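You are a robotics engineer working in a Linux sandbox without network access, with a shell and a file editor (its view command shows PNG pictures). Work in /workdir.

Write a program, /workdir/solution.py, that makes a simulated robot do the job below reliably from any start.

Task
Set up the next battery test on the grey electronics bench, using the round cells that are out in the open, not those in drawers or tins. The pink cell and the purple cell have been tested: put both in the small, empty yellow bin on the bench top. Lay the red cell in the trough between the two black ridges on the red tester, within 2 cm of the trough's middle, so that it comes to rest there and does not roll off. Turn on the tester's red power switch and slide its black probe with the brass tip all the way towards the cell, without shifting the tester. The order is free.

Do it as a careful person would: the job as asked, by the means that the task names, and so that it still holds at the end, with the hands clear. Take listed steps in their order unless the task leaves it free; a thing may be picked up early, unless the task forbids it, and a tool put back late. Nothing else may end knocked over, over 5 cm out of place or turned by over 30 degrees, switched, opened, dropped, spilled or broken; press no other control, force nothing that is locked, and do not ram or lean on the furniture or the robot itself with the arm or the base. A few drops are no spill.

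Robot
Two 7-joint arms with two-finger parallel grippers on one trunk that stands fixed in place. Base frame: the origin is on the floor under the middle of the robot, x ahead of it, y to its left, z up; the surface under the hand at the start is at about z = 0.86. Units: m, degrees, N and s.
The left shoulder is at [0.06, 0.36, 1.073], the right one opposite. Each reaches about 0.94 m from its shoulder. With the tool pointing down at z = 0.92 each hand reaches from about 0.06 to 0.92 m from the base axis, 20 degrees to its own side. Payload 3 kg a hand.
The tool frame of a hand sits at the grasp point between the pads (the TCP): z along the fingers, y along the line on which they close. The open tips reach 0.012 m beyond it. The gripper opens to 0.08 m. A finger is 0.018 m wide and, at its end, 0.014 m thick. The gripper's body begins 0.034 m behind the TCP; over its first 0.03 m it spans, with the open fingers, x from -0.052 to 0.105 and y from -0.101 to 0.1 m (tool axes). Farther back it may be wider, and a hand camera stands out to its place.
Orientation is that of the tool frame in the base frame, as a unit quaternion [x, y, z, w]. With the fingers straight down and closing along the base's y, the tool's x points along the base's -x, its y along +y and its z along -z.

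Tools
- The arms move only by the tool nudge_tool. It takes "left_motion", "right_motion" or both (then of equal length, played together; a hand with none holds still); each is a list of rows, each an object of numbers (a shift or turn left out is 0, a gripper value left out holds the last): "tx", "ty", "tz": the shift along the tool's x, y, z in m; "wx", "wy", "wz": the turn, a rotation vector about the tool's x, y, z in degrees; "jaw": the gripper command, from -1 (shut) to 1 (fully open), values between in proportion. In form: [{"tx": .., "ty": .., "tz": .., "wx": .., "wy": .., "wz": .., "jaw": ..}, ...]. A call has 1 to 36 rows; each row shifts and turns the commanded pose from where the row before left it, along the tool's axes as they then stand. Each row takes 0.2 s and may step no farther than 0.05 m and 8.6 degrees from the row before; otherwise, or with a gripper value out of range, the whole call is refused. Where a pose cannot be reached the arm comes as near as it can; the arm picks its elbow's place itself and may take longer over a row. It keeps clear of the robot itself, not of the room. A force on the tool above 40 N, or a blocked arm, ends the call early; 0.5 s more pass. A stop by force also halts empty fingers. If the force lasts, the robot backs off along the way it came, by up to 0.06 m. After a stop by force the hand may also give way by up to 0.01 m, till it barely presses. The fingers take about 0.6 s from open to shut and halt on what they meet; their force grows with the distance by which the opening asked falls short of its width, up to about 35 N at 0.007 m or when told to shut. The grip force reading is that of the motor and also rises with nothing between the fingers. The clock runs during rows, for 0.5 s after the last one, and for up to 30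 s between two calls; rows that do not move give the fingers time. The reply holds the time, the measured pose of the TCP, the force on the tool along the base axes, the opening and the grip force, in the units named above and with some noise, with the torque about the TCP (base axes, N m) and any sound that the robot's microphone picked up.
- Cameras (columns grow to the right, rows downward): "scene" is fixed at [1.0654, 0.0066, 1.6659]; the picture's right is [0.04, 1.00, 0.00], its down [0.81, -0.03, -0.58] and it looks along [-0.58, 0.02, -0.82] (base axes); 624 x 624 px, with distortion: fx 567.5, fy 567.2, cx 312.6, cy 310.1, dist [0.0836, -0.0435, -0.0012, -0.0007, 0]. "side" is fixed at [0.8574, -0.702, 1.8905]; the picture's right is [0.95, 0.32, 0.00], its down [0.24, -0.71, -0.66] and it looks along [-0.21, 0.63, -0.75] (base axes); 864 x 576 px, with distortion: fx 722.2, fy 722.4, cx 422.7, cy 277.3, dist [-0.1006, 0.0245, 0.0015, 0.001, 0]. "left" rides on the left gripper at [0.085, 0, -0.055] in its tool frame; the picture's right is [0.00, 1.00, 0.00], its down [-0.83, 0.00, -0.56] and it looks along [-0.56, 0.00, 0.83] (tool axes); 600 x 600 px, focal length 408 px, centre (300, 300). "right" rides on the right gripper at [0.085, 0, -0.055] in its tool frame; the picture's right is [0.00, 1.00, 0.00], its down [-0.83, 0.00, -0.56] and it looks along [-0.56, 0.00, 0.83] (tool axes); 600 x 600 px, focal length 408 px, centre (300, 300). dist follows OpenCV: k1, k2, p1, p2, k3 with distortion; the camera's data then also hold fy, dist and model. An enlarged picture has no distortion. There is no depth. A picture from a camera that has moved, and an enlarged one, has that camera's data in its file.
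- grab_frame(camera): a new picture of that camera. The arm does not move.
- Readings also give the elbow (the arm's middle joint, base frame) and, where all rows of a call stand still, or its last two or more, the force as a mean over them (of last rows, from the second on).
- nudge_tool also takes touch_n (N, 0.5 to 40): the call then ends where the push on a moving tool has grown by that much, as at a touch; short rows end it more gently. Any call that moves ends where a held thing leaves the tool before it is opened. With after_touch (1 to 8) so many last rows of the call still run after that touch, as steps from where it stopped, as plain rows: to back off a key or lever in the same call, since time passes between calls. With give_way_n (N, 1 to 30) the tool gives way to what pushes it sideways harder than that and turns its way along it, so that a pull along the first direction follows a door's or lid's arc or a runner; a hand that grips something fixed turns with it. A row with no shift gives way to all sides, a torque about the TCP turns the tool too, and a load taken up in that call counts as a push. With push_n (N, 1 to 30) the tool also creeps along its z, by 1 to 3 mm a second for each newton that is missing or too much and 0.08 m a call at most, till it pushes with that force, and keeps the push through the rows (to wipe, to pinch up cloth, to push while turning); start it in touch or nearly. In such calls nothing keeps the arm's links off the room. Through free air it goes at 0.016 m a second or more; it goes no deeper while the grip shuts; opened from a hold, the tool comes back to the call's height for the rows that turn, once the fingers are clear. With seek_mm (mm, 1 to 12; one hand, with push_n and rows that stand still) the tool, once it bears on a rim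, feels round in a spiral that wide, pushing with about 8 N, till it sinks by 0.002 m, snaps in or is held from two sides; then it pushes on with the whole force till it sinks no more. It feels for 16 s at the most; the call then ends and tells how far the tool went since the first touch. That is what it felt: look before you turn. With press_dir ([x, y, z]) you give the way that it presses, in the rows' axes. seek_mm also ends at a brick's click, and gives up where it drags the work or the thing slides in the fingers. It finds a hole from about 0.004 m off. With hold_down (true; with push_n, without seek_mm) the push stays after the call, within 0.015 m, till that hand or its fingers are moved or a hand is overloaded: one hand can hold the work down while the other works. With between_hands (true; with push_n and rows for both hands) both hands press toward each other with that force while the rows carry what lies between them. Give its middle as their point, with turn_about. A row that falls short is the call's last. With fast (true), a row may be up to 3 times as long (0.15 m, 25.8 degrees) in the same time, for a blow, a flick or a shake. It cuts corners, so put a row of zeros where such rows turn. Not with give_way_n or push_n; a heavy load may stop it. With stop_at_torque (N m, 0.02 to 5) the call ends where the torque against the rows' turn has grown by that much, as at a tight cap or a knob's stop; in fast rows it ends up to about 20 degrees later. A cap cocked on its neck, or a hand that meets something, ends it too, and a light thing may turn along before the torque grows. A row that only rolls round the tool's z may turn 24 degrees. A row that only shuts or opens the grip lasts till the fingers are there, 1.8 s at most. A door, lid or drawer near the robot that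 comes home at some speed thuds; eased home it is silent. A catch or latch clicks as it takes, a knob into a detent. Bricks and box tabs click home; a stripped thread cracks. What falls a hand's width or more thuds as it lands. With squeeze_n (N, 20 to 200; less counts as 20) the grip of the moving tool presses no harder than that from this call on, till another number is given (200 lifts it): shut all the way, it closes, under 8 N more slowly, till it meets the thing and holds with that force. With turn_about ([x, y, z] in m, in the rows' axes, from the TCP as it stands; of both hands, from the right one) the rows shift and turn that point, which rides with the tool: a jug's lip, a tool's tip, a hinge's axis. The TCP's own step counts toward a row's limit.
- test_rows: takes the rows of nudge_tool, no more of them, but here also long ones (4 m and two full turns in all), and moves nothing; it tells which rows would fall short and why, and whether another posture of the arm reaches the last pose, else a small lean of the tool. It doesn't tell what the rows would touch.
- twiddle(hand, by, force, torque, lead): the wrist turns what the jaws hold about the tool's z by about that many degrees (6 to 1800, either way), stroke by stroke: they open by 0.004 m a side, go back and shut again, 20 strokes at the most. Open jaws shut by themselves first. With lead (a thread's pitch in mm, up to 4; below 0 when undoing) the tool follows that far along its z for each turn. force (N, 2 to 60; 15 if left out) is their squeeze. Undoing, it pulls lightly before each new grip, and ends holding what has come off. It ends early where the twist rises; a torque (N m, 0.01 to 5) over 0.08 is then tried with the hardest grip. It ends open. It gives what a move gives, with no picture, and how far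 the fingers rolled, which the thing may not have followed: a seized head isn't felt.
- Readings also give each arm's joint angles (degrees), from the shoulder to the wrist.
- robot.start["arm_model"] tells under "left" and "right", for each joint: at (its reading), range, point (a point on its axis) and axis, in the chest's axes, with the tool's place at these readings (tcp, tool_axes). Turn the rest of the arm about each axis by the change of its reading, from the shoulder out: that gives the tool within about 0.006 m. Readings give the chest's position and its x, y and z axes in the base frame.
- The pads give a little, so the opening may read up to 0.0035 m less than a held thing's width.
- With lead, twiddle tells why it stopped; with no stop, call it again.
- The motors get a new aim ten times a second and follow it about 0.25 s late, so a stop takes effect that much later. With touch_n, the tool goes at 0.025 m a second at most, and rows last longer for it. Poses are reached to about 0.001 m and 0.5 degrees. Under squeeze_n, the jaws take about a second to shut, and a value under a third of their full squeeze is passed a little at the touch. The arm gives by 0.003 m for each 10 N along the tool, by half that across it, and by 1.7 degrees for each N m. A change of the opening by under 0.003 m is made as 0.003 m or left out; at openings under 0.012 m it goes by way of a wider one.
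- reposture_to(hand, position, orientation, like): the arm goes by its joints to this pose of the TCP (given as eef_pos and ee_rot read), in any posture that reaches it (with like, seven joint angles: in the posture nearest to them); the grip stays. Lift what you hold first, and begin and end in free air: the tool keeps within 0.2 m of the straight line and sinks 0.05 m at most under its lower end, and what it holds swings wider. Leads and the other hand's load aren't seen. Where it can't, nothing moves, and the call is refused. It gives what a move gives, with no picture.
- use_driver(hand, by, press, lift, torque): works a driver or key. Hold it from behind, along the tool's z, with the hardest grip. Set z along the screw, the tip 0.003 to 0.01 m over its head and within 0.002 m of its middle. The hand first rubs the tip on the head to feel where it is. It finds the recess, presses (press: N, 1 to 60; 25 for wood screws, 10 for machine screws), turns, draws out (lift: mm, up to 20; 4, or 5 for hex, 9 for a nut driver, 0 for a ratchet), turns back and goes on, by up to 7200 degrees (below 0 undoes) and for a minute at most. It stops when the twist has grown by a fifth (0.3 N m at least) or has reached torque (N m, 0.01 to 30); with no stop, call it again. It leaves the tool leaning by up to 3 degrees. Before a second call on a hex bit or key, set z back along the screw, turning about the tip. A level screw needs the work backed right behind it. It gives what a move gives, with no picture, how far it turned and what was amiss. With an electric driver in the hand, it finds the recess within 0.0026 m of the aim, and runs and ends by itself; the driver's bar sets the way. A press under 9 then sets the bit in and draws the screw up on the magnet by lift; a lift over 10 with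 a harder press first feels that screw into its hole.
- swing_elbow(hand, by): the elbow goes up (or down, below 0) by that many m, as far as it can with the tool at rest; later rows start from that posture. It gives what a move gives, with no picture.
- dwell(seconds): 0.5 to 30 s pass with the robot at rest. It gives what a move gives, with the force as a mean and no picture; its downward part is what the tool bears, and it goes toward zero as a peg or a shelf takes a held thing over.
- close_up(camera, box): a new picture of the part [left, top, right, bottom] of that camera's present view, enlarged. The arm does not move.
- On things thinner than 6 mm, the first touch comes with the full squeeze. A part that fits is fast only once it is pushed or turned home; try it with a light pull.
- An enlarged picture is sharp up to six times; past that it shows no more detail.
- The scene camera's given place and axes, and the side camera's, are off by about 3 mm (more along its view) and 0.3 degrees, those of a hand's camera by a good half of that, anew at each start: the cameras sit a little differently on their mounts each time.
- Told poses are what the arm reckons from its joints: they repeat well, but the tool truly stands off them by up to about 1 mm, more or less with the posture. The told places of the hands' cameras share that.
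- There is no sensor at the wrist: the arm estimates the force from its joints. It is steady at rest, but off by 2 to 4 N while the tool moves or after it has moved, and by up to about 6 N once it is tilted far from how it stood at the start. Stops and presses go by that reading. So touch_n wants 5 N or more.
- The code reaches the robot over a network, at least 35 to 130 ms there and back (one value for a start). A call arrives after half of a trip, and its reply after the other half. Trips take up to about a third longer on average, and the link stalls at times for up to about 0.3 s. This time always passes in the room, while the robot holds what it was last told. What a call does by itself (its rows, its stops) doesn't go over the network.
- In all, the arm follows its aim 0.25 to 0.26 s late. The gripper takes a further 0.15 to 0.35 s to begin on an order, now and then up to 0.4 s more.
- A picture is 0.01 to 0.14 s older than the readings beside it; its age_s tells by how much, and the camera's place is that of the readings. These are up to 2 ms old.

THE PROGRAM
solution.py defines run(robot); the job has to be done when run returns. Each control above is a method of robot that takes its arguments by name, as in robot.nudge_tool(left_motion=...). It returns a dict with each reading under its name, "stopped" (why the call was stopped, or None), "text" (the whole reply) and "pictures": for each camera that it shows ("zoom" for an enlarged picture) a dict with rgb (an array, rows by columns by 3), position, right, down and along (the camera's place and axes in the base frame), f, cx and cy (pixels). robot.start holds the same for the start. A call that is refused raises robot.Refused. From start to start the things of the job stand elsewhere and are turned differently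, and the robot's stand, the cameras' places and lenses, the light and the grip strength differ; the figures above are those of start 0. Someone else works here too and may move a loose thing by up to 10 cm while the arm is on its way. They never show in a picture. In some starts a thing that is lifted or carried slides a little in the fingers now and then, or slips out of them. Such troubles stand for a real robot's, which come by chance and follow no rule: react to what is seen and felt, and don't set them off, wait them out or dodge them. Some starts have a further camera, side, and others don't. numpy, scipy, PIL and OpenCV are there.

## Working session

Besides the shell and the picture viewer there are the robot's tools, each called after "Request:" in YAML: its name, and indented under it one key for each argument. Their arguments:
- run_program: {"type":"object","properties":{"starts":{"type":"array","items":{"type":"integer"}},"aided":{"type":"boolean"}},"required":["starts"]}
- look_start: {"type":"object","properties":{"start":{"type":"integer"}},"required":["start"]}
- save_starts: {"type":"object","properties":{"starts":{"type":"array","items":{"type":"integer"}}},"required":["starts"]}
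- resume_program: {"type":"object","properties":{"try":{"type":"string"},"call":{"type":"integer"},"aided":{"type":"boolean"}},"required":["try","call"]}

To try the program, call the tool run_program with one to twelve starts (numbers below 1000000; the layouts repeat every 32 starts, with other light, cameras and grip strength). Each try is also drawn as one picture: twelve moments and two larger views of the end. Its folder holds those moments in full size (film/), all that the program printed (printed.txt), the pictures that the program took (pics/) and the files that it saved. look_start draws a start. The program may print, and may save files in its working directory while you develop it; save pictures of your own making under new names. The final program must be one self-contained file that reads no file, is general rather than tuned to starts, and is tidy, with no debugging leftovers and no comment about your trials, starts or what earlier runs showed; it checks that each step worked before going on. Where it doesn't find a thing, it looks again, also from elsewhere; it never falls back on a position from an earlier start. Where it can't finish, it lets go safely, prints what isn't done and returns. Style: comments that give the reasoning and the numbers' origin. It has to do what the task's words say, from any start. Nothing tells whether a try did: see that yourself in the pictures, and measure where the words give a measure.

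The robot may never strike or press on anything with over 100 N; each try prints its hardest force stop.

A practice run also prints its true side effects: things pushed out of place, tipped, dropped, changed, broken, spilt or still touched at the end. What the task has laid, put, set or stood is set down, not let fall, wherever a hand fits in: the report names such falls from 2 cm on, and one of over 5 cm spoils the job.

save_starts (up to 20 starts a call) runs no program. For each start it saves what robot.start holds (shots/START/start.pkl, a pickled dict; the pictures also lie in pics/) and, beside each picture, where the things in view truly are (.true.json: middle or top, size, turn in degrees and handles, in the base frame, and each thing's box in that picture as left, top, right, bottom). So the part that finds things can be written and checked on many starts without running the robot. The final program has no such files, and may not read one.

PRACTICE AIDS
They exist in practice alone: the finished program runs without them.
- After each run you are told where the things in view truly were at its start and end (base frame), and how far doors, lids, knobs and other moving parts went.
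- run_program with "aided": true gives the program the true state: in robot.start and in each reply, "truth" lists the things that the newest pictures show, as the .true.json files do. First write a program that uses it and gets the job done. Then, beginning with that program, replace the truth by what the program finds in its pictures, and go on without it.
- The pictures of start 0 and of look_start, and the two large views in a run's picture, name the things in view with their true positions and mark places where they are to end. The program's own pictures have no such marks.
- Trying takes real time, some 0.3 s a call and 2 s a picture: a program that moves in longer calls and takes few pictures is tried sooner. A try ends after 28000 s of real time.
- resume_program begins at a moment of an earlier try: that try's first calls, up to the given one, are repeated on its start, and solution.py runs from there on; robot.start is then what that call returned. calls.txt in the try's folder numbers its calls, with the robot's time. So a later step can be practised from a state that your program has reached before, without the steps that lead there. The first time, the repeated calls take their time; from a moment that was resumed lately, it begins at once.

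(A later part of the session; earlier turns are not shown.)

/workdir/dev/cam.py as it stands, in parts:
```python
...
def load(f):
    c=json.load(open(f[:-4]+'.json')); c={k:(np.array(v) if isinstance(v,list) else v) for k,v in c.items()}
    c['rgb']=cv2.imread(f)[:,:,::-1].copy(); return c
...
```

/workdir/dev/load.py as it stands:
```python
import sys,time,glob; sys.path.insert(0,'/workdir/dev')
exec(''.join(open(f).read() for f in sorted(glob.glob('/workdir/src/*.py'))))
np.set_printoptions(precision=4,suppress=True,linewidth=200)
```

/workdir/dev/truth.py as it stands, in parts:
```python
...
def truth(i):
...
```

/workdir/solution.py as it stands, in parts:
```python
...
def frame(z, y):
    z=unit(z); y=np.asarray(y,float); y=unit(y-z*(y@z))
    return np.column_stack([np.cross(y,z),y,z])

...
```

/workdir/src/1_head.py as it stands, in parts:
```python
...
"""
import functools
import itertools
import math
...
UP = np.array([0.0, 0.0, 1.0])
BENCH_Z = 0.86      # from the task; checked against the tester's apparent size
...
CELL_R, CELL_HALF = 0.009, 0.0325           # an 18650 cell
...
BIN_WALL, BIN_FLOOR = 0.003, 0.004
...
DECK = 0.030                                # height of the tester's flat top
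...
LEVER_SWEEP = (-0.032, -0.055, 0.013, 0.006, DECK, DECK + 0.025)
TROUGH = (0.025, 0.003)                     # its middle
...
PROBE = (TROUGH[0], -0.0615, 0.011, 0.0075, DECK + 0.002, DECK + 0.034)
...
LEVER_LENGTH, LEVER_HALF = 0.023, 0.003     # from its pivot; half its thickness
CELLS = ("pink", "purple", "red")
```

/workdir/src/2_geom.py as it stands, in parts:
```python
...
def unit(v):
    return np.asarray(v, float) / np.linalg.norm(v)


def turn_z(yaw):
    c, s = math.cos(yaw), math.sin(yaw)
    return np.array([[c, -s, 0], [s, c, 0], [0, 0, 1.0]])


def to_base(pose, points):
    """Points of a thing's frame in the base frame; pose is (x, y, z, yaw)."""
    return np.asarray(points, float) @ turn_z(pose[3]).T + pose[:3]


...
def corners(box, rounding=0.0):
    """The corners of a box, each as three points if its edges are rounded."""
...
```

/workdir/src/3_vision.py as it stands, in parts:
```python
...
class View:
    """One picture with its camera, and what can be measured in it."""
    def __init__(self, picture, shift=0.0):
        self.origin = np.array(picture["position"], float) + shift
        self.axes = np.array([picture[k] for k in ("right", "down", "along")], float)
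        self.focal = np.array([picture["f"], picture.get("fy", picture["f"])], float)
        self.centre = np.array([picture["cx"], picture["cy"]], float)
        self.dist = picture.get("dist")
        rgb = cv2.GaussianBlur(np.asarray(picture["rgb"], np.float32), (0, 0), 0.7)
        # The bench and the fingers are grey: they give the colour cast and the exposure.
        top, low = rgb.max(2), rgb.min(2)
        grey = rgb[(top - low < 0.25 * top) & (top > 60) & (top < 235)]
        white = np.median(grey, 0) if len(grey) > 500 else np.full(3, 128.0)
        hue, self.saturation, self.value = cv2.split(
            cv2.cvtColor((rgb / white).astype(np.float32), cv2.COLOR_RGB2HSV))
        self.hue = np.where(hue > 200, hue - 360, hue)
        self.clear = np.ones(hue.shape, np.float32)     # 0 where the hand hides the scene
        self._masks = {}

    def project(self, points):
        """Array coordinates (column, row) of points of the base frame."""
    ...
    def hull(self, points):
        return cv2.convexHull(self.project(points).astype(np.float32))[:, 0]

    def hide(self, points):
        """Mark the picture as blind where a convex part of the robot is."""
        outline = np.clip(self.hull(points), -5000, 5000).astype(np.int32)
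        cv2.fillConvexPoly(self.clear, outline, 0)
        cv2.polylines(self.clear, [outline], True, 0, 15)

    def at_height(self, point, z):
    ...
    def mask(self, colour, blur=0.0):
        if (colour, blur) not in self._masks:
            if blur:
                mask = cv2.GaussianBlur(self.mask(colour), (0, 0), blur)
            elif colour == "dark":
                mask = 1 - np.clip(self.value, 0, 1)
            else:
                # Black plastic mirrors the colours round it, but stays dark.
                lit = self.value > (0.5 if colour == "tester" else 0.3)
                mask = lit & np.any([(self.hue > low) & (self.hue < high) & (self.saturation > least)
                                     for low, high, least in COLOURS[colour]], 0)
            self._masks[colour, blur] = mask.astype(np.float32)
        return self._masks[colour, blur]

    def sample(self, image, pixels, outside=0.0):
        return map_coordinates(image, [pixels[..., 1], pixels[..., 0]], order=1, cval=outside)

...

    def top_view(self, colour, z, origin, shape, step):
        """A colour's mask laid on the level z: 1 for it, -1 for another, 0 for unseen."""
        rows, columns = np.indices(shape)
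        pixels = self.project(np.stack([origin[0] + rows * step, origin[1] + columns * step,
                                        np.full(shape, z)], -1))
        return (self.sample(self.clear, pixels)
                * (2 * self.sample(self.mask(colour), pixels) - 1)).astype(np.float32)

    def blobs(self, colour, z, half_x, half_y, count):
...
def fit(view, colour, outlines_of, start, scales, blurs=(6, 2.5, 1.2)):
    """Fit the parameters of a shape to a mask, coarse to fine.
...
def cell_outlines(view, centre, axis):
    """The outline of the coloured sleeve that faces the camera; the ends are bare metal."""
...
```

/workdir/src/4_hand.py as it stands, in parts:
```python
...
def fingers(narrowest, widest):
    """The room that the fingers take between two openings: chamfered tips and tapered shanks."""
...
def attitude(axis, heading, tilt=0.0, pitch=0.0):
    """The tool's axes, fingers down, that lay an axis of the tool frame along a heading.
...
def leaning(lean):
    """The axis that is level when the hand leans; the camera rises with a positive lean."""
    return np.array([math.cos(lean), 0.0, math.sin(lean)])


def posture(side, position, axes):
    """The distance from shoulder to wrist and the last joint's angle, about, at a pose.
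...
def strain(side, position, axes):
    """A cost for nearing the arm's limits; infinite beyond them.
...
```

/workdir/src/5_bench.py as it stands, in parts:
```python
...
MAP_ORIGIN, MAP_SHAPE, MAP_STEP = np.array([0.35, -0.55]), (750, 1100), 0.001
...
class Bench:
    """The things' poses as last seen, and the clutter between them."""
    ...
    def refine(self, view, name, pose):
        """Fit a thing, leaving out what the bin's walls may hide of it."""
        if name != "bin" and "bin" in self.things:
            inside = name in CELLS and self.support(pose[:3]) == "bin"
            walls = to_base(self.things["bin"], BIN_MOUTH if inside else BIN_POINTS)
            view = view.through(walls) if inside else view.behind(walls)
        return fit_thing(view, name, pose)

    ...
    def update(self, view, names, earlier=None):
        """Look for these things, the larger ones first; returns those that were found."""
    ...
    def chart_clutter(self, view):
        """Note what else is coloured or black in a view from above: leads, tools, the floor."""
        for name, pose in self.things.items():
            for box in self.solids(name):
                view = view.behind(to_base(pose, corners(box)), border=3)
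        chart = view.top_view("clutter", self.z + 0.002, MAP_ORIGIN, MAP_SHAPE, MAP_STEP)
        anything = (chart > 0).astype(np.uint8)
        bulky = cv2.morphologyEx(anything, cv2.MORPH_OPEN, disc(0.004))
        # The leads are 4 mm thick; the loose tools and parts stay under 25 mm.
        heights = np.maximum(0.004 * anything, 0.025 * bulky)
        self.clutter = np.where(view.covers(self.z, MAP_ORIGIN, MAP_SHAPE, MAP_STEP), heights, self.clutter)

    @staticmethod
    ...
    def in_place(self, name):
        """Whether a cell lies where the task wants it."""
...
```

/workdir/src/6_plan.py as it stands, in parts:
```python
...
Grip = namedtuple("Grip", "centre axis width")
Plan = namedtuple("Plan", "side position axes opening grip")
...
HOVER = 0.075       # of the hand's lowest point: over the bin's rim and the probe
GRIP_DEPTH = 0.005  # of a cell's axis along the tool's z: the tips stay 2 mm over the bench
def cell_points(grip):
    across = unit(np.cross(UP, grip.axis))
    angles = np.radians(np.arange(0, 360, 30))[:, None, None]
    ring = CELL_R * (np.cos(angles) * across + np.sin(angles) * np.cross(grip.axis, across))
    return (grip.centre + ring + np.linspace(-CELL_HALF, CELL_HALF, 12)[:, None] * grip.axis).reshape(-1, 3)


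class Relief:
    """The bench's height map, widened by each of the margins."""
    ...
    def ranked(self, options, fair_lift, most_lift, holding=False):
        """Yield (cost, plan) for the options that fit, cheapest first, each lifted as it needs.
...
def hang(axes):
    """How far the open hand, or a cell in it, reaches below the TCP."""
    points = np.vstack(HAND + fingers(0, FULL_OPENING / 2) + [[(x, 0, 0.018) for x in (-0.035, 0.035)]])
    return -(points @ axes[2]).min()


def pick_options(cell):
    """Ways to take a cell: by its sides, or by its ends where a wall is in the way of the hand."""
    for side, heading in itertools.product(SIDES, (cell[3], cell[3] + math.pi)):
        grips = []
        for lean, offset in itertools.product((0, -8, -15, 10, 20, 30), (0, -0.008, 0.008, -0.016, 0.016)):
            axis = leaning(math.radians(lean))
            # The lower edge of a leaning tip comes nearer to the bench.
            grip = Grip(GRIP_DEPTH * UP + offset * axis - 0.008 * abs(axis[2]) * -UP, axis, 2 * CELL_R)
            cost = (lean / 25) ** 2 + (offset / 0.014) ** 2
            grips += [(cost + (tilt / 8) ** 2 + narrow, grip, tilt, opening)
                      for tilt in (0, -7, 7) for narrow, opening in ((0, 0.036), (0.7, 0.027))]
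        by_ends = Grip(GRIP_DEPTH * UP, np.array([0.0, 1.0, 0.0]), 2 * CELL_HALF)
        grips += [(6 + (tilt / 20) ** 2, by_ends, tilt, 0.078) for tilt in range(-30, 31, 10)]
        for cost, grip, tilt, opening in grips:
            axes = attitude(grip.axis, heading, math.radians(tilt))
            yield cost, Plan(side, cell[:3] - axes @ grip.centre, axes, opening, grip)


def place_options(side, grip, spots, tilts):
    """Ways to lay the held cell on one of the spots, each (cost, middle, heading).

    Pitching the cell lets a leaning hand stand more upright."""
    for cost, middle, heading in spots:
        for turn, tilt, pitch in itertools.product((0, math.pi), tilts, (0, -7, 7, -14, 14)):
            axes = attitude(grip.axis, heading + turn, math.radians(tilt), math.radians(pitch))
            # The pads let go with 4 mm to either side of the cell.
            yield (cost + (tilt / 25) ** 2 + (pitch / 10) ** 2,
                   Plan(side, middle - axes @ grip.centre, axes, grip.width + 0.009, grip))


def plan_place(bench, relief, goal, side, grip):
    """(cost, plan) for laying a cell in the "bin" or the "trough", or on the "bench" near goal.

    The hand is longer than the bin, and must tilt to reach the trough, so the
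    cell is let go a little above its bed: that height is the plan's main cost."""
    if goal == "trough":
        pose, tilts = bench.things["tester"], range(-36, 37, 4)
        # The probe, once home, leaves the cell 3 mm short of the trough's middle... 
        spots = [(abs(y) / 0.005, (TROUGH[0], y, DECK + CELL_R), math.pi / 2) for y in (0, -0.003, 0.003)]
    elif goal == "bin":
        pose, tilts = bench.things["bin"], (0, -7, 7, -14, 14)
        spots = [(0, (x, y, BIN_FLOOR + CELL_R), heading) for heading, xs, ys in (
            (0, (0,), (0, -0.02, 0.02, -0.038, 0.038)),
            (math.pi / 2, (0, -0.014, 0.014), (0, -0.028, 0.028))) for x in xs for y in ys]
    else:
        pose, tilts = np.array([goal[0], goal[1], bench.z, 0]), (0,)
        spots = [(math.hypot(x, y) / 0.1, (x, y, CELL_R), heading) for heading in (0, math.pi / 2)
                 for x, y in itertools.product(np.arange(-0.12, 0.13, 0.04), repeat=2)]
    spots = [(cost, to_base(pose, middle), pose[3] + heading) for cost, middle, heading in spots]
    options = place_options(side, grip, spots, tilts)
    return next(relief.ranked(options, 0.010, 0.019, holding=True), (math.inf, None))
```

```bash
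cd /workdir && python3 - <<'E'
s=open('src/6_plan.py').read()
s=s.replace('''            # The lower edge of a leaning tip comes nearer to the bench.
            grip = Grip(GRIP_DEPTH * UP + offset * axis - 0.008 * abs(axis[2]) * -UP, axis, 2 * CELL_R)
''','''            grip = Grip(GRIP_DEPTH * UP + offset * axis, axis, 2 * CELL_R)
''')
s=s.replace('''        # The probe, once home, leaves the cell 3 mm short of the trough's middle... 
''','''        # The trough's middle leaves the cell 8 mm to the end plate and 13 to the probe's tip.
''').replace('''[(abs(y) / 0.005, (TROUGH[0], y, DECK + CELL_R), math.pi / 2) for y in (0, -0.003, 0.003)]''','''[(abs(y) / 0.005, (TROUGH[0], TROUGH[1] + y, DECK + CELL_R), math.pi / 2)
                 for y in (0, -0.003, -0.006)]''')
s=s.replace('''    for cost, middle, heading in spots:
        for turn, tilt, pitch in itertools.product((0, math.pi), tilts, (0, -7, 7, -14, 14)):
            axes = attitude(grip.axis, heading + turn, math.radians(tilt), math.radians(pitch))
''','''    for turn, tilt, pitch in itertools.product((0, math.pi), tilts, (0, -7, 7, -14, 14)):
        unturned = attitude(grip.axis, turn, math.radians(tilt), math.radians(pitch))
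        for cost, middle, heading in spots:
            axes = turn_z(heading) @ unturned
''')
s=s.replace('''def plan_place(bench, relief, goal, side, grip):''','''def plan_place(bench, relief, goal, side, grip, detour=lambda plan: 0):''')
s=s.replace('''    options = place_options(side, grip, spots, tilts)
''','''    options = ((cost + detour(plan), plan) for cost, plan in place_options(side, grip, spots, tilts))
''')
s+='''

def plan_pick(bench, relief, name, goal, detour):
    """The cheapest way to take a cell, counting the way to lay it down from that grip.

    If no grip serves for both, it is the cheapest one: the cell can then be
    laid in the open and taken anew."""
    cell = bench.things[name]
    options = ((cost + detour(plan), plan) for cost, plan in pick_options(cell))
    best, least, tried = None, math.inf, set()
    for cost, plan in relief.ranked(options, 0.003, 0.0045):
        # Laying a cell down costs about 1 at best.
        if cost + 1 > least or (len(tried) > 8 and least < math.inf):
            break
        kind = (plan.side, *plan.grip.centre, *plan.grip.axis)
        if kind not in tried:
            tried.add(kind)
            plan = plan._replace(grip=plan.grip._replace(centre=(cell[:3] - plan.position) @ plan.axes))
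            total = cost + plan_place(bench, relief, goal, plan.side, plan.grip)[0]
            if best is None or total < least:
                best, least = plan, total
    return best


def plan_touch(bench, side, spot, edge_of, leans, without=()):
    """The pose in which an edge of the shut fingertips is at a spot of the tester.

    The hands lean away from each other with their cameras outward, and tilt
    toward the robot as far as the reach asks."""
    tester, options = bench.things["tester"], []
    for lean, tilt in itertools.product(leans, range(0, 37, 4)):
        axes = attitude(leaning(math.radians(-lean)), tester[3] + SIDES[side] * math.pi / 2,
                        -SIDES[side] * math.radians(tilt))
        options.append((((lean - leans[0]) / 10) ** 2 + (tilt / 25) ** 2,
                        Plan(side, to_base(tester, spot) - axes @ edge_of(axes), axes, 0.0, None)))
    relief = Relief(bench, without)
    plan = next(relief.ranked(options, 0.003, 0.002), (math.inf, None))[1]
    return plan and (plan, relief.hover(plan))


def plan_view(spot, height, detour):
    """A pose from which a hand's camera looks straight down on a spot, or None."""
    plans = []
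    for side, heading in itertools.product(SIDES, np.radians(range(0, 360, 15))):
        axes = attitude(leaning(CAMERA_SLANT), heading)
        # The fingers are in the picture's lower part: the spot goes a little above its middle.
        camera = spot + height * (UP - 0.1 * turn_z(heading)[:, 0])
        plans.append(Plan(side, camera - axes @ CAMERA, axes, FULL_OPENING, None))
    plan = min(plans, key=lambda plan: strain(*plan[:3]) + detour(plan))
    return plan if strain(*plan[:3]) < math.inf else None
'''
open('src/6_plan.py','w').write(s)

s=open('src/1_head.py').read()
s=s.replace('import functools\n','import copy\nimport functools\nimport heapq\n')
s=s.replace('''CELLS = ("pink", "purple", "red")
''','''CELLS = ("pink", "purple", "red")
THINGS = ("bin", "tester") + CELLS
''')
open('src/1_head.py','w').write(s)

s=open('src/3_vision.py').read()
s=s.replace('''    def hide(self, points):
        """Mark the picture as blind where a convex part of the robot is."""
        outline = np.clip(self.hull(points), -5000, 5000).astype(np.int32)
        cv2.fillConvexPoly(self.clear, outline, 0)
        cv2.polylines(self.clear, [outline], True, 0, 15)
''','''    def _limited(self, points, inside, border):
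        outline = np.clip(self.hull(points), -5000, 5000).astype(np.int32)
        keep = np.full_like(self.clear, 1 - inside)
        cv2.fillConvexPoly(keep, outline, inside)
        cv2.polylines(keep, [outline], True, 0, 2 * border + 1)
        view = copy.copy(self)
        view.clear = self.clear * keep
        return view

    def behind(self, points, border=3):
        """This view, blind where a convex solid stands in the way."""
        return self._limited(points, 0, border)

    def through(self, points):
        """This view, blind except through a convex opening."""
        return self._limited(points, 1, 0)
''')
s=s.replace("# 0 where the hand hides the scene","# 0 where something is in the way")
s=s.replace('''                mask = 1 - np.clip(self.value, 0, 1)
''','''                mask = 1 - np.clip(self.value, 0, 1)
            elif colour == "clutter":
                mask = (self.saturation > 0.4) | (self.value < 0.3)
''')
s=s.replace('''    def top_view(self, colour, z, origin, shape, step):
        """A colour's mask laid on the level z: 1 for it, -1 for another, 0 for unseen."""
        rows, columns = np.indices(shape)
        pixels = self.project(np.stack([origin[0] + rows * step, origin[1] + columns * step,
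                                        np.full(shape, z)], -1))
        return (self.sample(self.clear, pixels)
                * (2 * self.sample(self.mask(colour), pixels) - 1)).astype(np.float32)
''','''    def top_view(self, colour, z, origin, shape, step):
        """A colour's mask laid on the level z: 1 for it, -1 for another, 0 for unseen."""
        rows, columns = np.indices(shape)
        pixels = self.project(np.stack([origin[0] + rows * step, origin[1] + columns * step,
                                        np.full(shape, z)], -1))
        return cv2.remap(self.clear * (2 * self.mask(colour) - 1), pixels.astype(np.float32), None,
                         cv2.INTER_LINEAR)
''')
open('src/3_vision.py','w').write(s)

s=open('src/5_bench.py').read()
s=s.replace('''                view = view.behind(to_base(pose, corners(box)), border=3)
''','''                view = view.behind(to_base(pose, corners(box)), border=4)
''').replace('''        heights = np.maximum(0.004 * anything, 0.025 * bulky)
        self.clutter = np.where(view.covers(self.z, MAP_ORIGIN, MAP_SHAPE, MAP_STEP), heights, self.clutter)
''','''        self.clutter = np.maximum(0.004 * anything, 0.025 * bulky)
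''')
open('src/5_bench.py','w').write(s)
E
cat > src/7_rig.py <<'E'


# ------------------------------------------------------------- moving and looking
class Trouble(Exception):
    """A step can't go on as planned."""


class Rig:
    """The robot, moved to poses of the base frame."""

    def __init__(self, robot):
        self.robot, self.readings = robot, robot.start
        # Rows count from the pose last commanded, not from the one reached.
        self.aims = {side: self.pose(side) for side in SIDES}
        self.mounts = {side: np.zeros(3) for side in SIDES}     # each camera's error, tool frame

    def pose(self, side):
        return (np.array(self.readings[side + "_eef_pos"], float),
                Rotation.from_quat(self.readings[side + "_ee_rot"]).as_matrix())

    def opening(self, side):
        return self.readings[side + "_opening"]

    def nudge(self, side, rows, **options):
        """Play rows; returns whether they ran to their end."""
        self.readings = self.robot.nudge_tool(**{side + "_motion": rows}, **options)
        if self.readings["stopped"]:
            self.aims[side] = self.pose(side)
        return not self.readings["stopped"]

    def set_jaw(self, side, opening):
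        return self.nudge(side, [{"jaw": 2 * opening / FULL_OPENING - 1}])

    def line(self, side, position, axes, step=0.035):
        """Poses on the straight way to a pose, turning the way that the last joint allows."""
        start, start_axes = self.aims[side]
        normal = np.cross(start_axes[:, 2], axes[:, 2])
        swing = normal / np.sinc(math.acos(min(start_axes[:, 2] @ axes[:, 2], 1)) / math.pi)
        rest = (Rotation.from_rotvec(swing).as_matrix() @ start_axes).T @ axes
        twist = math.atan2(rest[1, 0], rest[0, 0])
        by_joint = SIDES[side] * math.radians(self.readings[side + "_joint angles"][6]
                                              - posture(side, position, axes)[1])
        twist += 2 * math.pi * round((by_joint - twist) / (2 * math.pi))
        count = 1 + int(max(np.linalg.norm(position - start) / step,
                            math.hypot(np.linalg.norm(swing), twist) / math.radians(8)))
        return [(start + share * (position - start),
                 Rotation.from_rotvec(share * swing).as_matrix() @ start_axes @ turn_z(share * twist))
                for share in np.arange(1, count + 1) / count]

    def follow(self, side, path, opening=None, **options):
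        """Move through poses and come to rest; returns whether nothing stopped the hand."""
        path = path + path[-1:]
        for first in range(0, len(path), 36):
            poses, rows = [self.aims[side]] + path[first:first + 36], []
            for (start, start_axes), (end, end_axes) in zip(poses, poses[1:]):
                turn = np.degrees(Rotation.from_matrix(start_axes.T @ end_axes).as_rotvec())
                steps = np.append((end - start) @ start_axes, turn).tolist()
                rows.append(dict(zip(("tx", "ty", "tz", "wx", "wy", "wz"), steps)))
            if opening is not None:
                rows[0]["jaw"] = 2 * opening / FULL_OPENING - 1
            self.aims[side] = poses[-1]
            if not self.nudge(side, rows, **options):
                return False
        return True

    def shift(self, side, by, step=0.035, **options):
        position, axes = self.aims[side]
        return self.follow(side, self.line(side, position + by, axes, step), **options)

    def on_aim(self, side):
        """Whether the free hand is where it was sent; if not, its aim is taken from where it is."""
        (position, axes), (aim, aim_axes) = self.pose(side), self.aims[side]
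        # Twice what the arm is said to miss a pose by.
        if np.linalg.norm(position - aim) < 0.002 and angle_between(axes, aim_axes) < math.radians(1):
            return True
        self.aims[side] = position, axes
        return False

    def travel(self, plan, floor, opening=None):
        """Go to a pose in free air, with all of the hand above the level floor on the way."""
        side = plan.side
        for _ in range(3):
            position, axes = self.aims[side]
            rise = floor + hang(axes) - position[2]
            if rise > 0.005 and not self.shift(side, rise * UP):
                break
            path = [(position + max(floor + hang(axes) - position[2], 0) * UP, axes)
                    for position, axes in self.line(side, plan.position, plan.axes)]
            if not self.follow(side, path, opening):
                break
            if self.on_aim(side):
                return
        else:
            if np.linalg.norm(self.pose(side)[0] - plan.position) < 0.01:
                return
        raise Trouble(f"the {side} hand didn't get where it was sent ({self.readings['stopped']})")

    def calibrate(self, side, picture):
        """Find how a hand's camera sits on its mount from where it sees the open pads."""
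        view, (position, axes) = View(picture), self.pose(side)
        pads = [(PAD + (0, (self.opening(side) - FULL_OPENING) / 2, 0)) * (1, y, 1) for y in (-1, 1)]
        found = fit(view, "dark",
                    lambda error: [(view.project(position + (pad - error) @ axes.T), 1, 80) for pad in pads],
                    np.zeros(3), [0.0012] * 3, (10, 5, 2.5, 1.2))
        # The pads' edges give 0.5 against the grey bench; a mount is off by some 2 mm.
        if found.quality > 0.3 and np.linalg.norm(found.values) < 0.008:
            self.mounts[side] = found.values

    def view(self, camera, picture=None):
        """What a camera sees, in a new picture unless one is given."""
        picture = picture or self.robot.grab_frame(camera=camera)["pictures"][camera]
        if camera not in SIDES:
            return View(picture)
        position, axes = self.pose(camera)
        view = View(picture, axes @ self.mounts[camera])
        for part in fingers(self.opening(camera), self.opening(camera)):
            view = view.behind(position + part @ axes.T)
        return view
E
cat >> src/2_geom.py <<'E'


def angle_between(axes, other):
    return math.acos(np.clip((np.sum(axes * other) - 1) / 2, -1, 1))
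E
cat > src/8_job.py <<'E'


# ---------------------------------------------------------------------- the job
GOALS = {"pink": "bin", "purple": "bin", "red": "trough"}
PARKING = np.array([0.45, 0.42, 1.12])      # of the left hand: beside the other's work, out of its pictures
TOUCH_N = 8                                 # twice the force reading's error in motion
HOLD_SPOT = (-0.008, 0.069, DECK)           # bare deck, just inside the feet, far from the controls
HOLD_N = 28                                 # gives the feet twice the friction that the switch needs


class Job:
    def __init__(self, robot):
        self.rig, self.bench = Rig(robot), Bench()
        self.side = "left"      # the hand at work
        self.parked = set()
        self.held = None        # the name of the cell in that hand, and its grip
        self.middle = np.array([0.65, 0.0, BENCH_Z])
        self.switched = self.probe_home = False

    # ---- getting about
    def detour(self, plan):
        """A cost for changing hands or turning one far, which keeps a plan once it is begun."""
        if plan.side != self.side:
            return 1.0
        position, axes = self.rig.aims[plan.side]
        angle = angle_between(axes, plan.axes)
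        return 0.15 * angle + min(3 * angle, 0.3) + min(30 * math.dist(position[:2], plan.position[:2]), 0.2)

    def park(self, side):
        if side not in self.parked:
            plan = Plan(side, PARKING * (1, SIDES[side], 1), attitude(leaning(0), math.pi), None, None)
            self.rig.travel(plan, self.bench.z + HOVER)
            self.parked.add(side)

    def travel(self, plan, alone=True):
        if alone:
            self.park("left" if plan.side == "right" else "right")
        self.side = plan.side
        self.parked.discard(plan.side)
        self.rig.travel(plan, self.bench.z + HOVER, None if self.held else plan.opening)

    def near(self, plan):
        position, axes = self.rig.aims[plan.side]
        return math.dist(position, plan.position) < 0.025 and angle_between(axes, plan.axes) < 0.3

    def lower(self, plan):
        """Come down from the hover; returns whether nothing was touched on the way."""
        return self.rig.follow(plan.side, self.rig.line(plan.side, plan.position, plan.axes, 0.005),
                               touch_n=TOUCH_N)

    # ---- looking
    def get_bearings(self):
        """Calibrate the hands' cameras, and take the first pictures' word for where to look."""
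        pictures = self.rig.robot.start["pictures"]
        for side in SIDES:
            self.rig.calibrate(side, pictures[side])
        places = self.glance(THINGS, pictures)
        if places:
            self.middle[:2] = (np.min(places, 0) + np.max(places, 0))[:2] / 2

    def glance(self, names, pictures):
        """Rough places of things in the pictures of any cameras."""
        rough = Bench()
        rough.z = self.bench.z
        for camera, picture in pictures.items():
            rough.update(self.rig.view(camera, picture), set(names) - set(rough.things))
        return [pose[:3] for pose in rough.things.values()]

    def look_down(self, spot, height):
        plan = plan_view(np.array([spot[0], spot[1], self.bench.z]), height, self.detour)
        if plan is None:
            return None
        self.travel(plan)
        return self.rig.view(plan.side)

    def lookouts(self):
        """Spots to look down on, one after the other, while something is missing."""
        yield self.middle
        if "bin" in self.bench.things:
            yield self.bench.things["bin"]      # its walls hide a part of its floor
        fixed = {camera: None for camera in self.rig.robot.start["pictures"] if camera not in SIDES}
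        yield from self.glance(set(THINGS) - set(self.bench.things), fixed)
        for offset in ((0, 0.25, 0), (0, -0.25, 0), (0.18, 0.1, 0), (0.18, -0.1, 0)):
            yield self.middle + offset

    def survey(self, needed=THINGS):
        """Find all things afresh from above."""
        earlier, self.bench.things = self.bench.things, {}
        for number, spot in enumerate(self.lookouts()):
            view = self.look_down(spot, 0.40)       # shows 0.6 m of bench at 1 mm a pixel
            if view is not None:
                self.bench.update(view, set(THINGS) - set(self.bench.things), earlier)
                first = view if number == 0 else first
            if set(needed) <= set(self.bench.things):
                break
        self.bench.chart_clutter(first)

    # ---- moving a cell
    def pick(self, name):
        """Take a cell, after a look from just above has confirmed where it lies."""
        looked = False
        for _ in range(5):
            relief = Relief(self.bench, without=[name])
            plan = plan_pick(self.bench, relief, name, GOALS[name], self.detour)
            if plan is None:
                raise Trouble(f"the hand doesn't fit in at the {name} cell")
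            confirmed = looked and self.near(relief.hover(plan))
            self.travel(relief.hover(plan))
            if confirmed:
                break
            looked = name in self.bench.update(self.rig.view(plan.side), THINGS)
            if not looked:
                raise Trouble(f"the {name} cell isn't where it was")
        if not self.lower(plan):
            raise Trouble(f"the hand met something on its way to the {name} cell")
        self.rig.set_jaw(plan.side, 0)
        self.held = name, plan.grip
        del self.bench.things[name]
        self.check_hold()
        self.travel(relief.hover(plan))

    def check_hold(self):
        # The pads give by up to 3.5 mm.
        if abs(self.rig.opening(self.side) - self.held[1].width + 0.001) > 0.005:
            name, self.held = self.held[0], None
            raise Trouble(f"the {name} cell isn't in the hand")

    def look_past_cell(self):
        """Measure how the cell lies in the fingers; returns the view of what is beyond it."""
        self.check_hold()
        name, grip = self.held
        view, (position, axes) = self.rig.view(self.side), self.rig.pose(self.side)

        def slipped(x, z, turn):
            return Grip(np.array([grip.centre[0] + x, 0, grip.centre[2] + z]),
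                        Rotation.from_euler("y", turn).apply(grip.axis), grip.width)

        def outlines_of(values):
            centre, axis, _ = slipped(*values)
            return cell_outlines(view, position + axes @ centre, axes @ axis)

        found = fit(view, name, outlines_of, np.zeros(3), (0.002, 0.001, 0.04), (16, 8, 3, 1.2))
        if found.quality > 0.5:
            self.held = name, slipped(*found.values)
        return view.behind(position + cell_points(self.held[1]) @ axes.T)

    def place(self, goal):
        """Lay the held cell down, after a look from just above at its grip and its goal."""
        looked = False
        for _ in range(5):
            relief = Relief(self.bench)
            plan = plan_place(self.bench, relief, goal, self.side, self.held[1], self.detour)[1]
            if plan is None:
                raise Trouble(f"the hand doesn't fit in to lay the {self.held[0]} cell down")
            confirmed = looked and self.near(relief.hover(plan))
            self.travel(relief.hover(plan))
            if confirmed:
                break
            self.bench.update(self.look_past_cell(), set(THINGS) - {self.held[0]})
            looked = True
        if not self.lower(plan):
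            raise Trouble(f"the {self.held[0]} cell met something on its way down")
        self.look_past_cell()
        self.rig.set_jaw(plan.side, plan.opening)
        self.held = None
        # Along the fingers first, as a tilted one may still be under the cell's flank.
        self.rig.shift(plan.side, -0.012 * plan.axes[:, 2])

    def move_cell(self, name):
        self.pick(name)
        self.look_past_cell()
        self.place(GOALS[name])

    # ---- the tester's controls
    def plan_control(self, *args, **options):
        plans = plan_touch(self.bench, *args, **options)
        if plans is None:
            raise Trouble("the hands don't fit in at the tester")
        return plans

    def hold_tester(self):
        tips = np.vstack(fingers(0, 0))
        plan, hover = self.plan_control("left", HOLD_SPOT, lambda axes: tips[(tips @ axes[2]).argmin()],
                                        (28, 22, 32))
        self.travel(hover, alone=False)
        if not self.lower(plan._replace(position=plan.position + 0.002 * UP)):
            raise Trouble("the left hand met something over the tester")
        self.rig.nudge("left", [{"tx": 0.0}] * 8, push_n=HOLD_N, hold_down=True,
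                       press_dir=(-UP @ plan.axes).tolist())

    def plan_switch(self):
        # The lever's top corner overhangs to 12.5 mm before its pivot; the finger comes down 5 mm short of it.
        spot = (LEVER_SWEEP[0] - 0.0175, LEVER_SWEEP[1], DECK + 0.018)
        return self.plan_control("right", spot, lambda axes: np.array([0, -FINGER, TIP_Z]), (20, 14, 26),
                                 without=[LEVER_SWEEP])

    def plan_probe(self):
        spot = (PROBE[0], PROBE[1] - PROBE[3] - 0.005, DECK + 0.024)
        return self.plan_control("right", spot, lambda axes: np.array([-0.009, 0, 0.009]), (20, 14, 26),
                                 without=[PROBE])

    def push(self, plans, stroke):
        plan, hover = plans
        self.travel(hover, alone=False)
        if not self.lower(plan):
            raise Trouble("the right hand met something over the tester")
        stroke = turn_z(self.bench.things["tester"][3]) @ stroke
        self.rig.shift("right", stroke, 0.002)
        self.rig.view("right")
        self.rig.shift("right", -0.008 * unit(stroke))

    def work_controls(self):
        self.travel(self.plan_switch()[1])
        self.bench.update(self.rig.view("right"), ["tester"])
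        self.hold_tester()
        self.bench.update(self.rig.view("right"), ["tester"])
        self.push(self.plan_switch(), (0.0235, 0, 0))
        self.push(self.plan_probe(), (0, 0.027, 0))
        self.travel(self.plan_probe()[1], alone=False)
        self.rig.shift("left", 0.03 * UP)
        self.rig.on_aim("left")


def run(robot):
    job = Job(robot)
    job.get_bearings()
    for _ in range(8):
        job.survey()
        todo = [name for name in CELLS if not job.bench.in_place(name)]
        if not todo:
            break
        try:
            job.move_cell(todo[0])
        except Trouble as trouble:
            print("TROUBLE", trouble)
            if job.held:
                try:
                    job.check_hold()
                    return
                except Trouble:
                    pass
    job.bench.update(job.look_down(job.bench.things["tester"], 0.24), THINGS)
    job.work_controls()
    job.bench.update(job.look_down(job.bench.things["tester"], 0.24), THINGS)
    for side in SIDES:
        job.park(side)
E
cat > dev/debug_tail.py <<'E'


# ======================================================================= debug
import pickle as _pickle, time as _time
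np.set_printoptions(precision=4, suppress=True, linewidth=200)
_LOG = []
_STATE = {"truth": [], "n": 0, "t0": _time.time()}


class _Spy:
    def __init__(self, robot):
        self._r, self.start, self.Refused = robot, robot.start, robot.Refused
        self.last = robot.start
        _STATE["truth"] = robot.start.get("truth", [])

    def nudge_tool(self, **k):
        _STATE["n"] += 1
        r = self.last = self._r.nudge_tool(**k)
        side = "left" if "left_motion" in k else "right"
        aim = _STATE["rig"].aims[side]
        e = (np.array(r[side + "_eef_pos"]) - aim[0]) * 1000
        a = math.degrees(angle_between(aim[1], Rotation.from_quat(r[side + "_ee_rot"]).as_matrix()))
        o = {x: y for x, y in k.items() if "motion" not in x and x != "press_dir"}
        print(f"  #{_STATE['n']} t{r['time_s']:.0f} {side[0]} {len(k[side + '_motion'])}r {o or ''} at {aim[0]} e {e.round(1)} {a:.1f}d F{r[side + '_ft_force']} op {r[side + '_opening']} j7 {r[side + '_joint angles'][6]}", r["stopped"] or "")
        return r

    def grab_frame(self, **k):
        _STATE["n"] += 1
        r = self._r.grab_frame(**k)
        if "truth" in r:
            _STATE["truth"] = r["truth"]
        import inspect
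        why = "/".join(f.function for f in inspect.stack()[2:5] if not f.function.startswith("_") and f.function != "<module>")
        print(f"  #{_STATE['n']} picture {k['camera']} {why} real {_time.time() - _STATE['t0']:.0f}s")
        job = _STATE["job"]
        pic = dict(r["pictures"][k["camera"]])
        pic["rgb"] = cv2.imencode(".png", np.asarray(pic["rgb"], np.uint8))[1]
        _LOG.append(dict(n=_STATE["n"], why=why, camera=k["camera"], picture=pic, truth=r.get("truth"),
                         readings={x: y for x, y in self.last.items() if x.startswith(("left", "right"))},
                         mounts=dict(job.rig.mounts), things=dict(job.bench.things),
                         held=job.held and (job.held[0], tuple(job.held[1]))))
        return r


def _true(name, pose):
    key = {"bin": "bin", "tester": "cell tester"}.get(name, "lithium cell")
    ts = [t for t in _STATE["truth"] if t["name"] in (key, "parts bin" if name == "bin" else key)]
    if not ts:
        return ""
    t = min(ts, key=lambda t: np.linalg.norm(np.array(t.get("centre", t.get("top")))[:2] - pose[:2]))
    c = np.array(t.get("centre", t.get("top")))
    yaw = (math.degrees(pose[3]) - t.get("yaw", 0) + (90 if name == "tester" else 0) + 90) % 180 - 90
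    return f"err {((pose[:3] - c) * 1000)[:3 if name in CELLS else 2].round(1)} {yaw:.1f}d"


_update = Bench.update
def _update_spy(self, view, names, earlier=None):
    seen = _update(self, view, names, earlier)
    for name in THINGS:
        if name in seen:
            f = self.refine(view, name, self.things[name])
            print(f"     {name} {self.things[name][:3]} {math.degrees(self.things[name][3]):.0f} q{f.quality:.2f} s{f.seen:.2f} {_true(name, self.things[name])}")
    return seen
Bench.update = _update_spy


def _show(plan):
    z = plan.axes[:, 2]
    g = plan.grip and f"grip {plan.grip.centre * 1000} lean {math.degrees(math.asin(plan.grip.axis[2])):.0f} w {plan.grip.width}"
    return f"{plan.side} {plan.position} z {z.round(2)} x {plan.axes[:, 0].round(2)} op {plan.opening:.3f} {g} posture {np.round(posture(*plan[:3]), 3)}"


_lower = Job.lower
def _lower_spy(self, plan):
    print("  LOWER", _show(plan))
    return _lower(self, plan)
Job.lower = _lower_spy

_past = Job.look_past_cell
def _past_spy(self, *a, **k):
    view = _past(self, *a, **k)
    p, R = self.rig.pose(self.side)
    g = self.held[1]
    c = p + R @ g.centre
    ts = [t for t in _STATE["truth"] if t["name"] == "lithium cell"]
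    true = ts and ((min((np.array(t["centre"]) for t in ts), key=lambda q: np.linalg.norm(q - c)) - p) @ R * 1000).round(1)
    print(f"     in hand {(g.centre * 1000).round(1)} lean {math.degrees(math.asin(g.axis[2])):.1f} true {true}")
    return view
Job.look_past_cell = _past_spy

_init = Job.__init__
def _init_spy(self, robot):
    _init(self, robot)
    _STATE["job"], _STATE["rig"] = self, self.rig
Job.__init__ = _init_spy

_trouble = Trouble.__init__
def _trouble_spy(self, *a):
    print("  RAISE", *a)
    _trouble(self, *a)
Trouble.__init__ = _trouble_spy

_run = run
def run(robot):
    try:
        _run(_Spy(robot))
    finally:
        _pickle.dump(_LOG, open("log.pkl", "wb"))
        print("\n" * 40, "calls", _STATE["n"], "real", round(_time.time() - _STATE["t0"]))
E
cat > build.sh <<'E'
#!/bin/sh
cd /workdir
cat src/*.py > solution.py
[ "$1" = debug ] && cat dev/debug_tail.py >> solution.py
python3 -c "import ast;ast.parse(open('solution.py').read())" && wc -l solution.py
E
chmod +x build.sh; ./build.sh debug
cat > dev/t_plan.py <<'E'
exec(open('/workdir/dev/load.py').read())
from truth import *
def show(plan):
    if plan is None: return 'NONE'
    z=plan.axes[:,2]; g=plan.grip
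    return f"{plan.side[0]} z{plan.position[2]-0.86:.3f} tilt{math.degrees(math.acos(-z[2])):3.0f} op{plan.opening*1000:.0f} "+(f"g{(g.centre*1000).round(0)[[0,2]]} ln{math.degrees(math.asin(g.axis[2])):.0f} {'END' if g.width>0.03 else ''}" if g else '')+" r%.3f j%.0f"%posture(*plan[:3])
for i in map(int,sys.argv[1:]):
    T=truth(i); b=Bench()
    for n,t in T.items(): b.things[n]=np.array([t[0],t[1],0.869 if n in CELLS else 0.86,t[2]])
    for n in CELLS:
        t0=time.time()
        r=Relief(b,[n]); p=plan_pick(b,r,n,GOALS[n],lambda p:0)
        if p is None: print(i,n,'NO PICK'); continue
        c,q=plan_place(b,r,GOALS[n],p.side,p.grip)
        if q is None: print(i,n,show(p),'NO PLACE'); continue
        cc=q.position+q.axes@q.grip.centre; ax=q.axes@q.grip.axis
        bed=0.86+0.009+(DECK if n=='red' else BIN_FLOOR)
        print(i,f'{n:6s}',show(p),'->',show(q).split('g[')[0],'r%.3f j%.0f'%posture(*q[:3]),f'fall {1000*(cc[2]-bed):.0f} pitch {math.degrees(math.asin(ax[2])):.0f} cost {c:.1f} {time.time()-t0:.1f}s')
        b.things[n]=np.array([cc[0],cc[1],bed,math.atan2(ax[1],ax[0])])
    j=Job.__new__(Job); j.bench=b; tips=np.vstack(fingers(0,0))
    out=[]
    for f in (lambda:j.plan_control("left", HOLD_SPOT, lambda axes: tips[(tips @ axes[2]).argmin()],(28, 22, 32)),j.plan_switch,j.plan_probe):
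        try: out.append(show(f()[0]))
        except Trouble: out.append('NONE')
    print(i,'  ctl ',' | '.join(out))
E
python3 dev/t_plan.py 0 1 2 3 4 5 6 7 8 9
```

```text
1160 solution.py
0 pink   l z0.014 tilt  8 op36 g[-16.   7.] ln-8  r0.585 j-40 -> l z0.028 tilt  1 op27  r0.620 j-139 fall 8 pitch 7 cost 1.1 0.8s
0 purple l z0.014 tilt  0 op36 g[0. 5.] ln0  r0.442 j-55 -> l z0.028 tilt  0 op27  r0.575 j-51 fall 10 pitch 0 cost 1.5 1.7s
0 red    r z0.015 tilt 15 op36 g[0. 6.] ln-15  r0.526 j-56 -> r z0.055 tilt 22 op27  r0.688 j-72 fall 10 pitch -0 cost 2.6 0.5s
0   ctl  l z0.048 tilt 30 op0  r0.666 j-79 | r z0.059 tilt 20 op0  r0.628 j-74 | r z0.059 tilt 23 op0  r0.669 j-80
1 pink   l z0.014 tilt  0 op36 g[0. 5.] ln0  r0.647 j-127 -> l z0.028 tilt  0 op27  r0.648 j44 fall 10 pitch 0 cost 0.9 0.3s
1 purple l z0.014 tilt  0 op36 g[0. 5.] ln0  r0.520 j25 -> l z0.036 tilt  7 op27  r0.617 j41 fall 18 pitch 0 cost 3.2 2.3s
1 red    r z0.014 tilt  0 op36 g[0. 5.] ln0  r0.568 j-59 -> r z0.058 tilt 28 op27  r0.700 j-67 fall 15 pitch 0 cost 5.5 0.4s
1   ctl  l z0.050 tilt 36 op0  r0.700 j-81 | r z0.059 tilt 20 op0  r0.664 j-78 | r z0.059 tilt 31 op0  r0.675 j-88
2 pink   l z0.014 tilt  0 op36 g[-0.  5.] ln0  r0.598 j22 -> l z0.028 tilt  0 op27  r0.645 j-139 fall 10 pitch 0 cost 0.9 0.4s
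2 purple l z0.014 tilt  0 op36 g[0. 5.] ln0  r0.459 j-8 -> l z0.028 tilt  0 op27  r0.615 j-52 fall 10 pitch 0 cost 1.5 1.7s
2 red    r z0.014 tilt  0 op36 g[0. 5.] ln0  r0.559 j-51 -> r z0.056 tilt 20 op27  r0.693 j-64 fall 12 pitch 0 cost 3.6 0.5s
2   ctl  l z0.048 tilt 30 op0  r0.666 j-79 | r z0.059 tilt 20 op0  r0.628 j-74 | r z0.059 tilt 23 op0  r0.669 j-80
3 pink   l z0.014 tilt  0 op36 g[0. 5.] ln0  r0.600 j-6 -> l z0.028 tilt  0 op27  r0.577 j44 fall 10 pitch 0 cost 0.9 0.4s
3 purple l z0.014 tilt  0 op36 g[0. 5.] ln0  r0.463 j12 -> l z0.036 tilt  7 op27  r0.611 j46 fall 18 pitch 0 cost 3.2 2.4s
3 red    r z0.015 tilt 15 op36 g[0. 6.] ln-15  r0.517 j-56 -> r z0.055 tilt 22 op27  r0.688 j-72 fall 10 pitch -0 cost 2.6 0.5s
3   ctl  l z0.048 tilt 30 op0  r0.666 j-79 | r z0.059 tilt 20 op0  r0.628 j-74 | r z0.059 tilt 23 op0  r0.669 j-80
4 pink   r z0.014 tilt 10 op36 g[8. 7.] ln10  r0.673 j-80 -> r z0.029 tilt  3 op27  r0.554 j-61 fall 9 pitch -7 cost 1.3 0.6s
4 purple l z0.014 tilt  0 op36 g[0. 5.] ln0  r0.454 j23 -> l z0.036 tilt  7 op27  r0.576 j-50 fall 18 pitch 0 cost 3.2 2.9s
4 red    r z0.014 tilt  0 op36 g[0. 5.] ln0  r0.559 j-51 -> r z0.056 tilt 20 op27  r0.693 j-64 fall 12 pitch 0 cost 3.6 0.5s
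4   ctl  l z0.048 tilt 30 op0  r0.666 j-79 | r z0.059 tilt 20 op0  r0.628 j-74 | r z0.059 tilt 23 op0  r0.669 j-80
5 pink   l z0.014 tilt  0 op36 g[0. 5.] ln0  r0.579 j-127 -> l z0.028 tilt  0 op27  r0.611 j-58 fall 10 pitch 0 cost 0.9 0.4s
5 purple l z0.014 tilt  0 op36 g[0. 5.] ln0  r0.454 j23 -> l z0.036 tilt  7 op27  r0.573 j-56 fall 18 pitch 0 cost 3.2 3.3s
5 red    r z0.014 tilt  0 op36 g[0. 5.] ln0  r0.559 j-51 -> r z0.056 tilt 20 op27  r0.693 j-64 fall 12 pitch 0 cost 3.6 0.6s
5   ctl  l z0.048 tilt 30 op0  r0.666 j-79 | r z0.059 tilt 20 op0  r0.628 j-74 | r z0.059 tilt 23 op0  r0.669 j-80
6 pink   l z0.014 tilt  0 op36 g[0. 5.] ln0  r0.622 j1 -> l z0.028 tilt  0 op27  r0.582 j-54 fall 10 pitch 0 cost 0.9 0.4s
6 purple l z0.014 tilt  0 op36 g[0. 5.] ln0  r0.461 j-15 -> l z0.036 tilt  7 op27  r0.546 j-51 fall 18 pitch 0 cost 3.2 3.0s
6 red    r z0.015 tilt 15 op36 g[0. 6.] ln-15  r0.526 j-56 -> r z0.055 tilt 22 op27  r0.688 j-72 fall 10 pitch -0 cost 2.6 0.5s
6   ctl  l z0.048 tilt 30 op0  r0.666 j-79 | r z0.059 tilt 20 op0  r0.628 j-74 | r z0.059 tilt 23 op0  r0.669 j-80
7 pink   l z0.014 tilt  0 op36 g[0. 5.] ln0  r0.630 j-6 -> l z0.028 tilt  0 op27  r0.636 j-71 fall 10 pitch 0 cost 0.9 0.4s
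7 purple l z0.014 tilt  0 op36 g[0. 5.] ln0  r0.460 j1 -> l z0.036 tilt  7 op27  r0.593 j-70 fall 18 pitch 0 cost 3.2 3.0s
7 red    r z0.014 tilt  0 op36 g[0. 5.] ln0  r0.559 j-51 -> r z0.056 tilt 20 op27  r0.693 j-64 fall 12 pitch 0 cost 3.6 0.5s
7   ctl  l z0.048 tilt 30 op0  r0.666 j-79 | r z0.059 tilt 20 op0  r0.628 j-74 | r z0.059 tilt 23 op0  r0.669 j-80
8 pink   l z0.014 tilt  0 op36 g[0. 5.] ln0  r0.561 j-0 -> l z0.028 tilt  0 op27  r0.512 j37 fall 10 pitch 0 cost 0.9 0.4s
8 purple l z0.014 tilt  0 op36 g[0. 5.] ln0  r0.424 j12 -> l z0.036 tilt  7 op27  r0.542 j40 fall 18 pitch 0 cost 3.2 2.7s
8 red    l z0.014 tilt  8 op36 g[0. 5.] ln-8  r0.432 j-68 -> l z0.054 tilt 18 op27  r0.678 j-72 fall 10 pitch 0 cost 2.3 0.4s
8   ctl  l z0.046 tilt 28 op0  r0.666 j-83 | r z0.059 tilt 20 op0  r0.662 j-67 | r z0.059 tilt 28 op0  r0.678 j-75
9 pink   l z0.014 tilt  0 op36 g[0. 5.] ln0  r0.599 j-42 -> l z0.028 tilt  0 op27  r0.533 j-62 fall 10 pitch 0 cost 0.9 0.4s
9 purple l z0.014 tilt  0 op36 g[0. 5.] ln0  r0.466 j32 -> l z0.036 tilt  7 op27  r0.494 j-59 fall 18 pitch 0 cost 3.2 3.0s
9 red    l z0.014 tilt  8 op36 g[0. 5.] ln-8  r0.463 j-65 -> l z0.054 tilt 18 op27  r0.697 j-68 fall 10 pitch 0 cost 3.2 0.5s
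9   ctl  l z0.047 tilt 29 op0  r0.664 j-81 | r z0.059 tilt 20 op0  r0.644 j-70 | r z0.059 tilt 25 op0  r0.671 j-78
```

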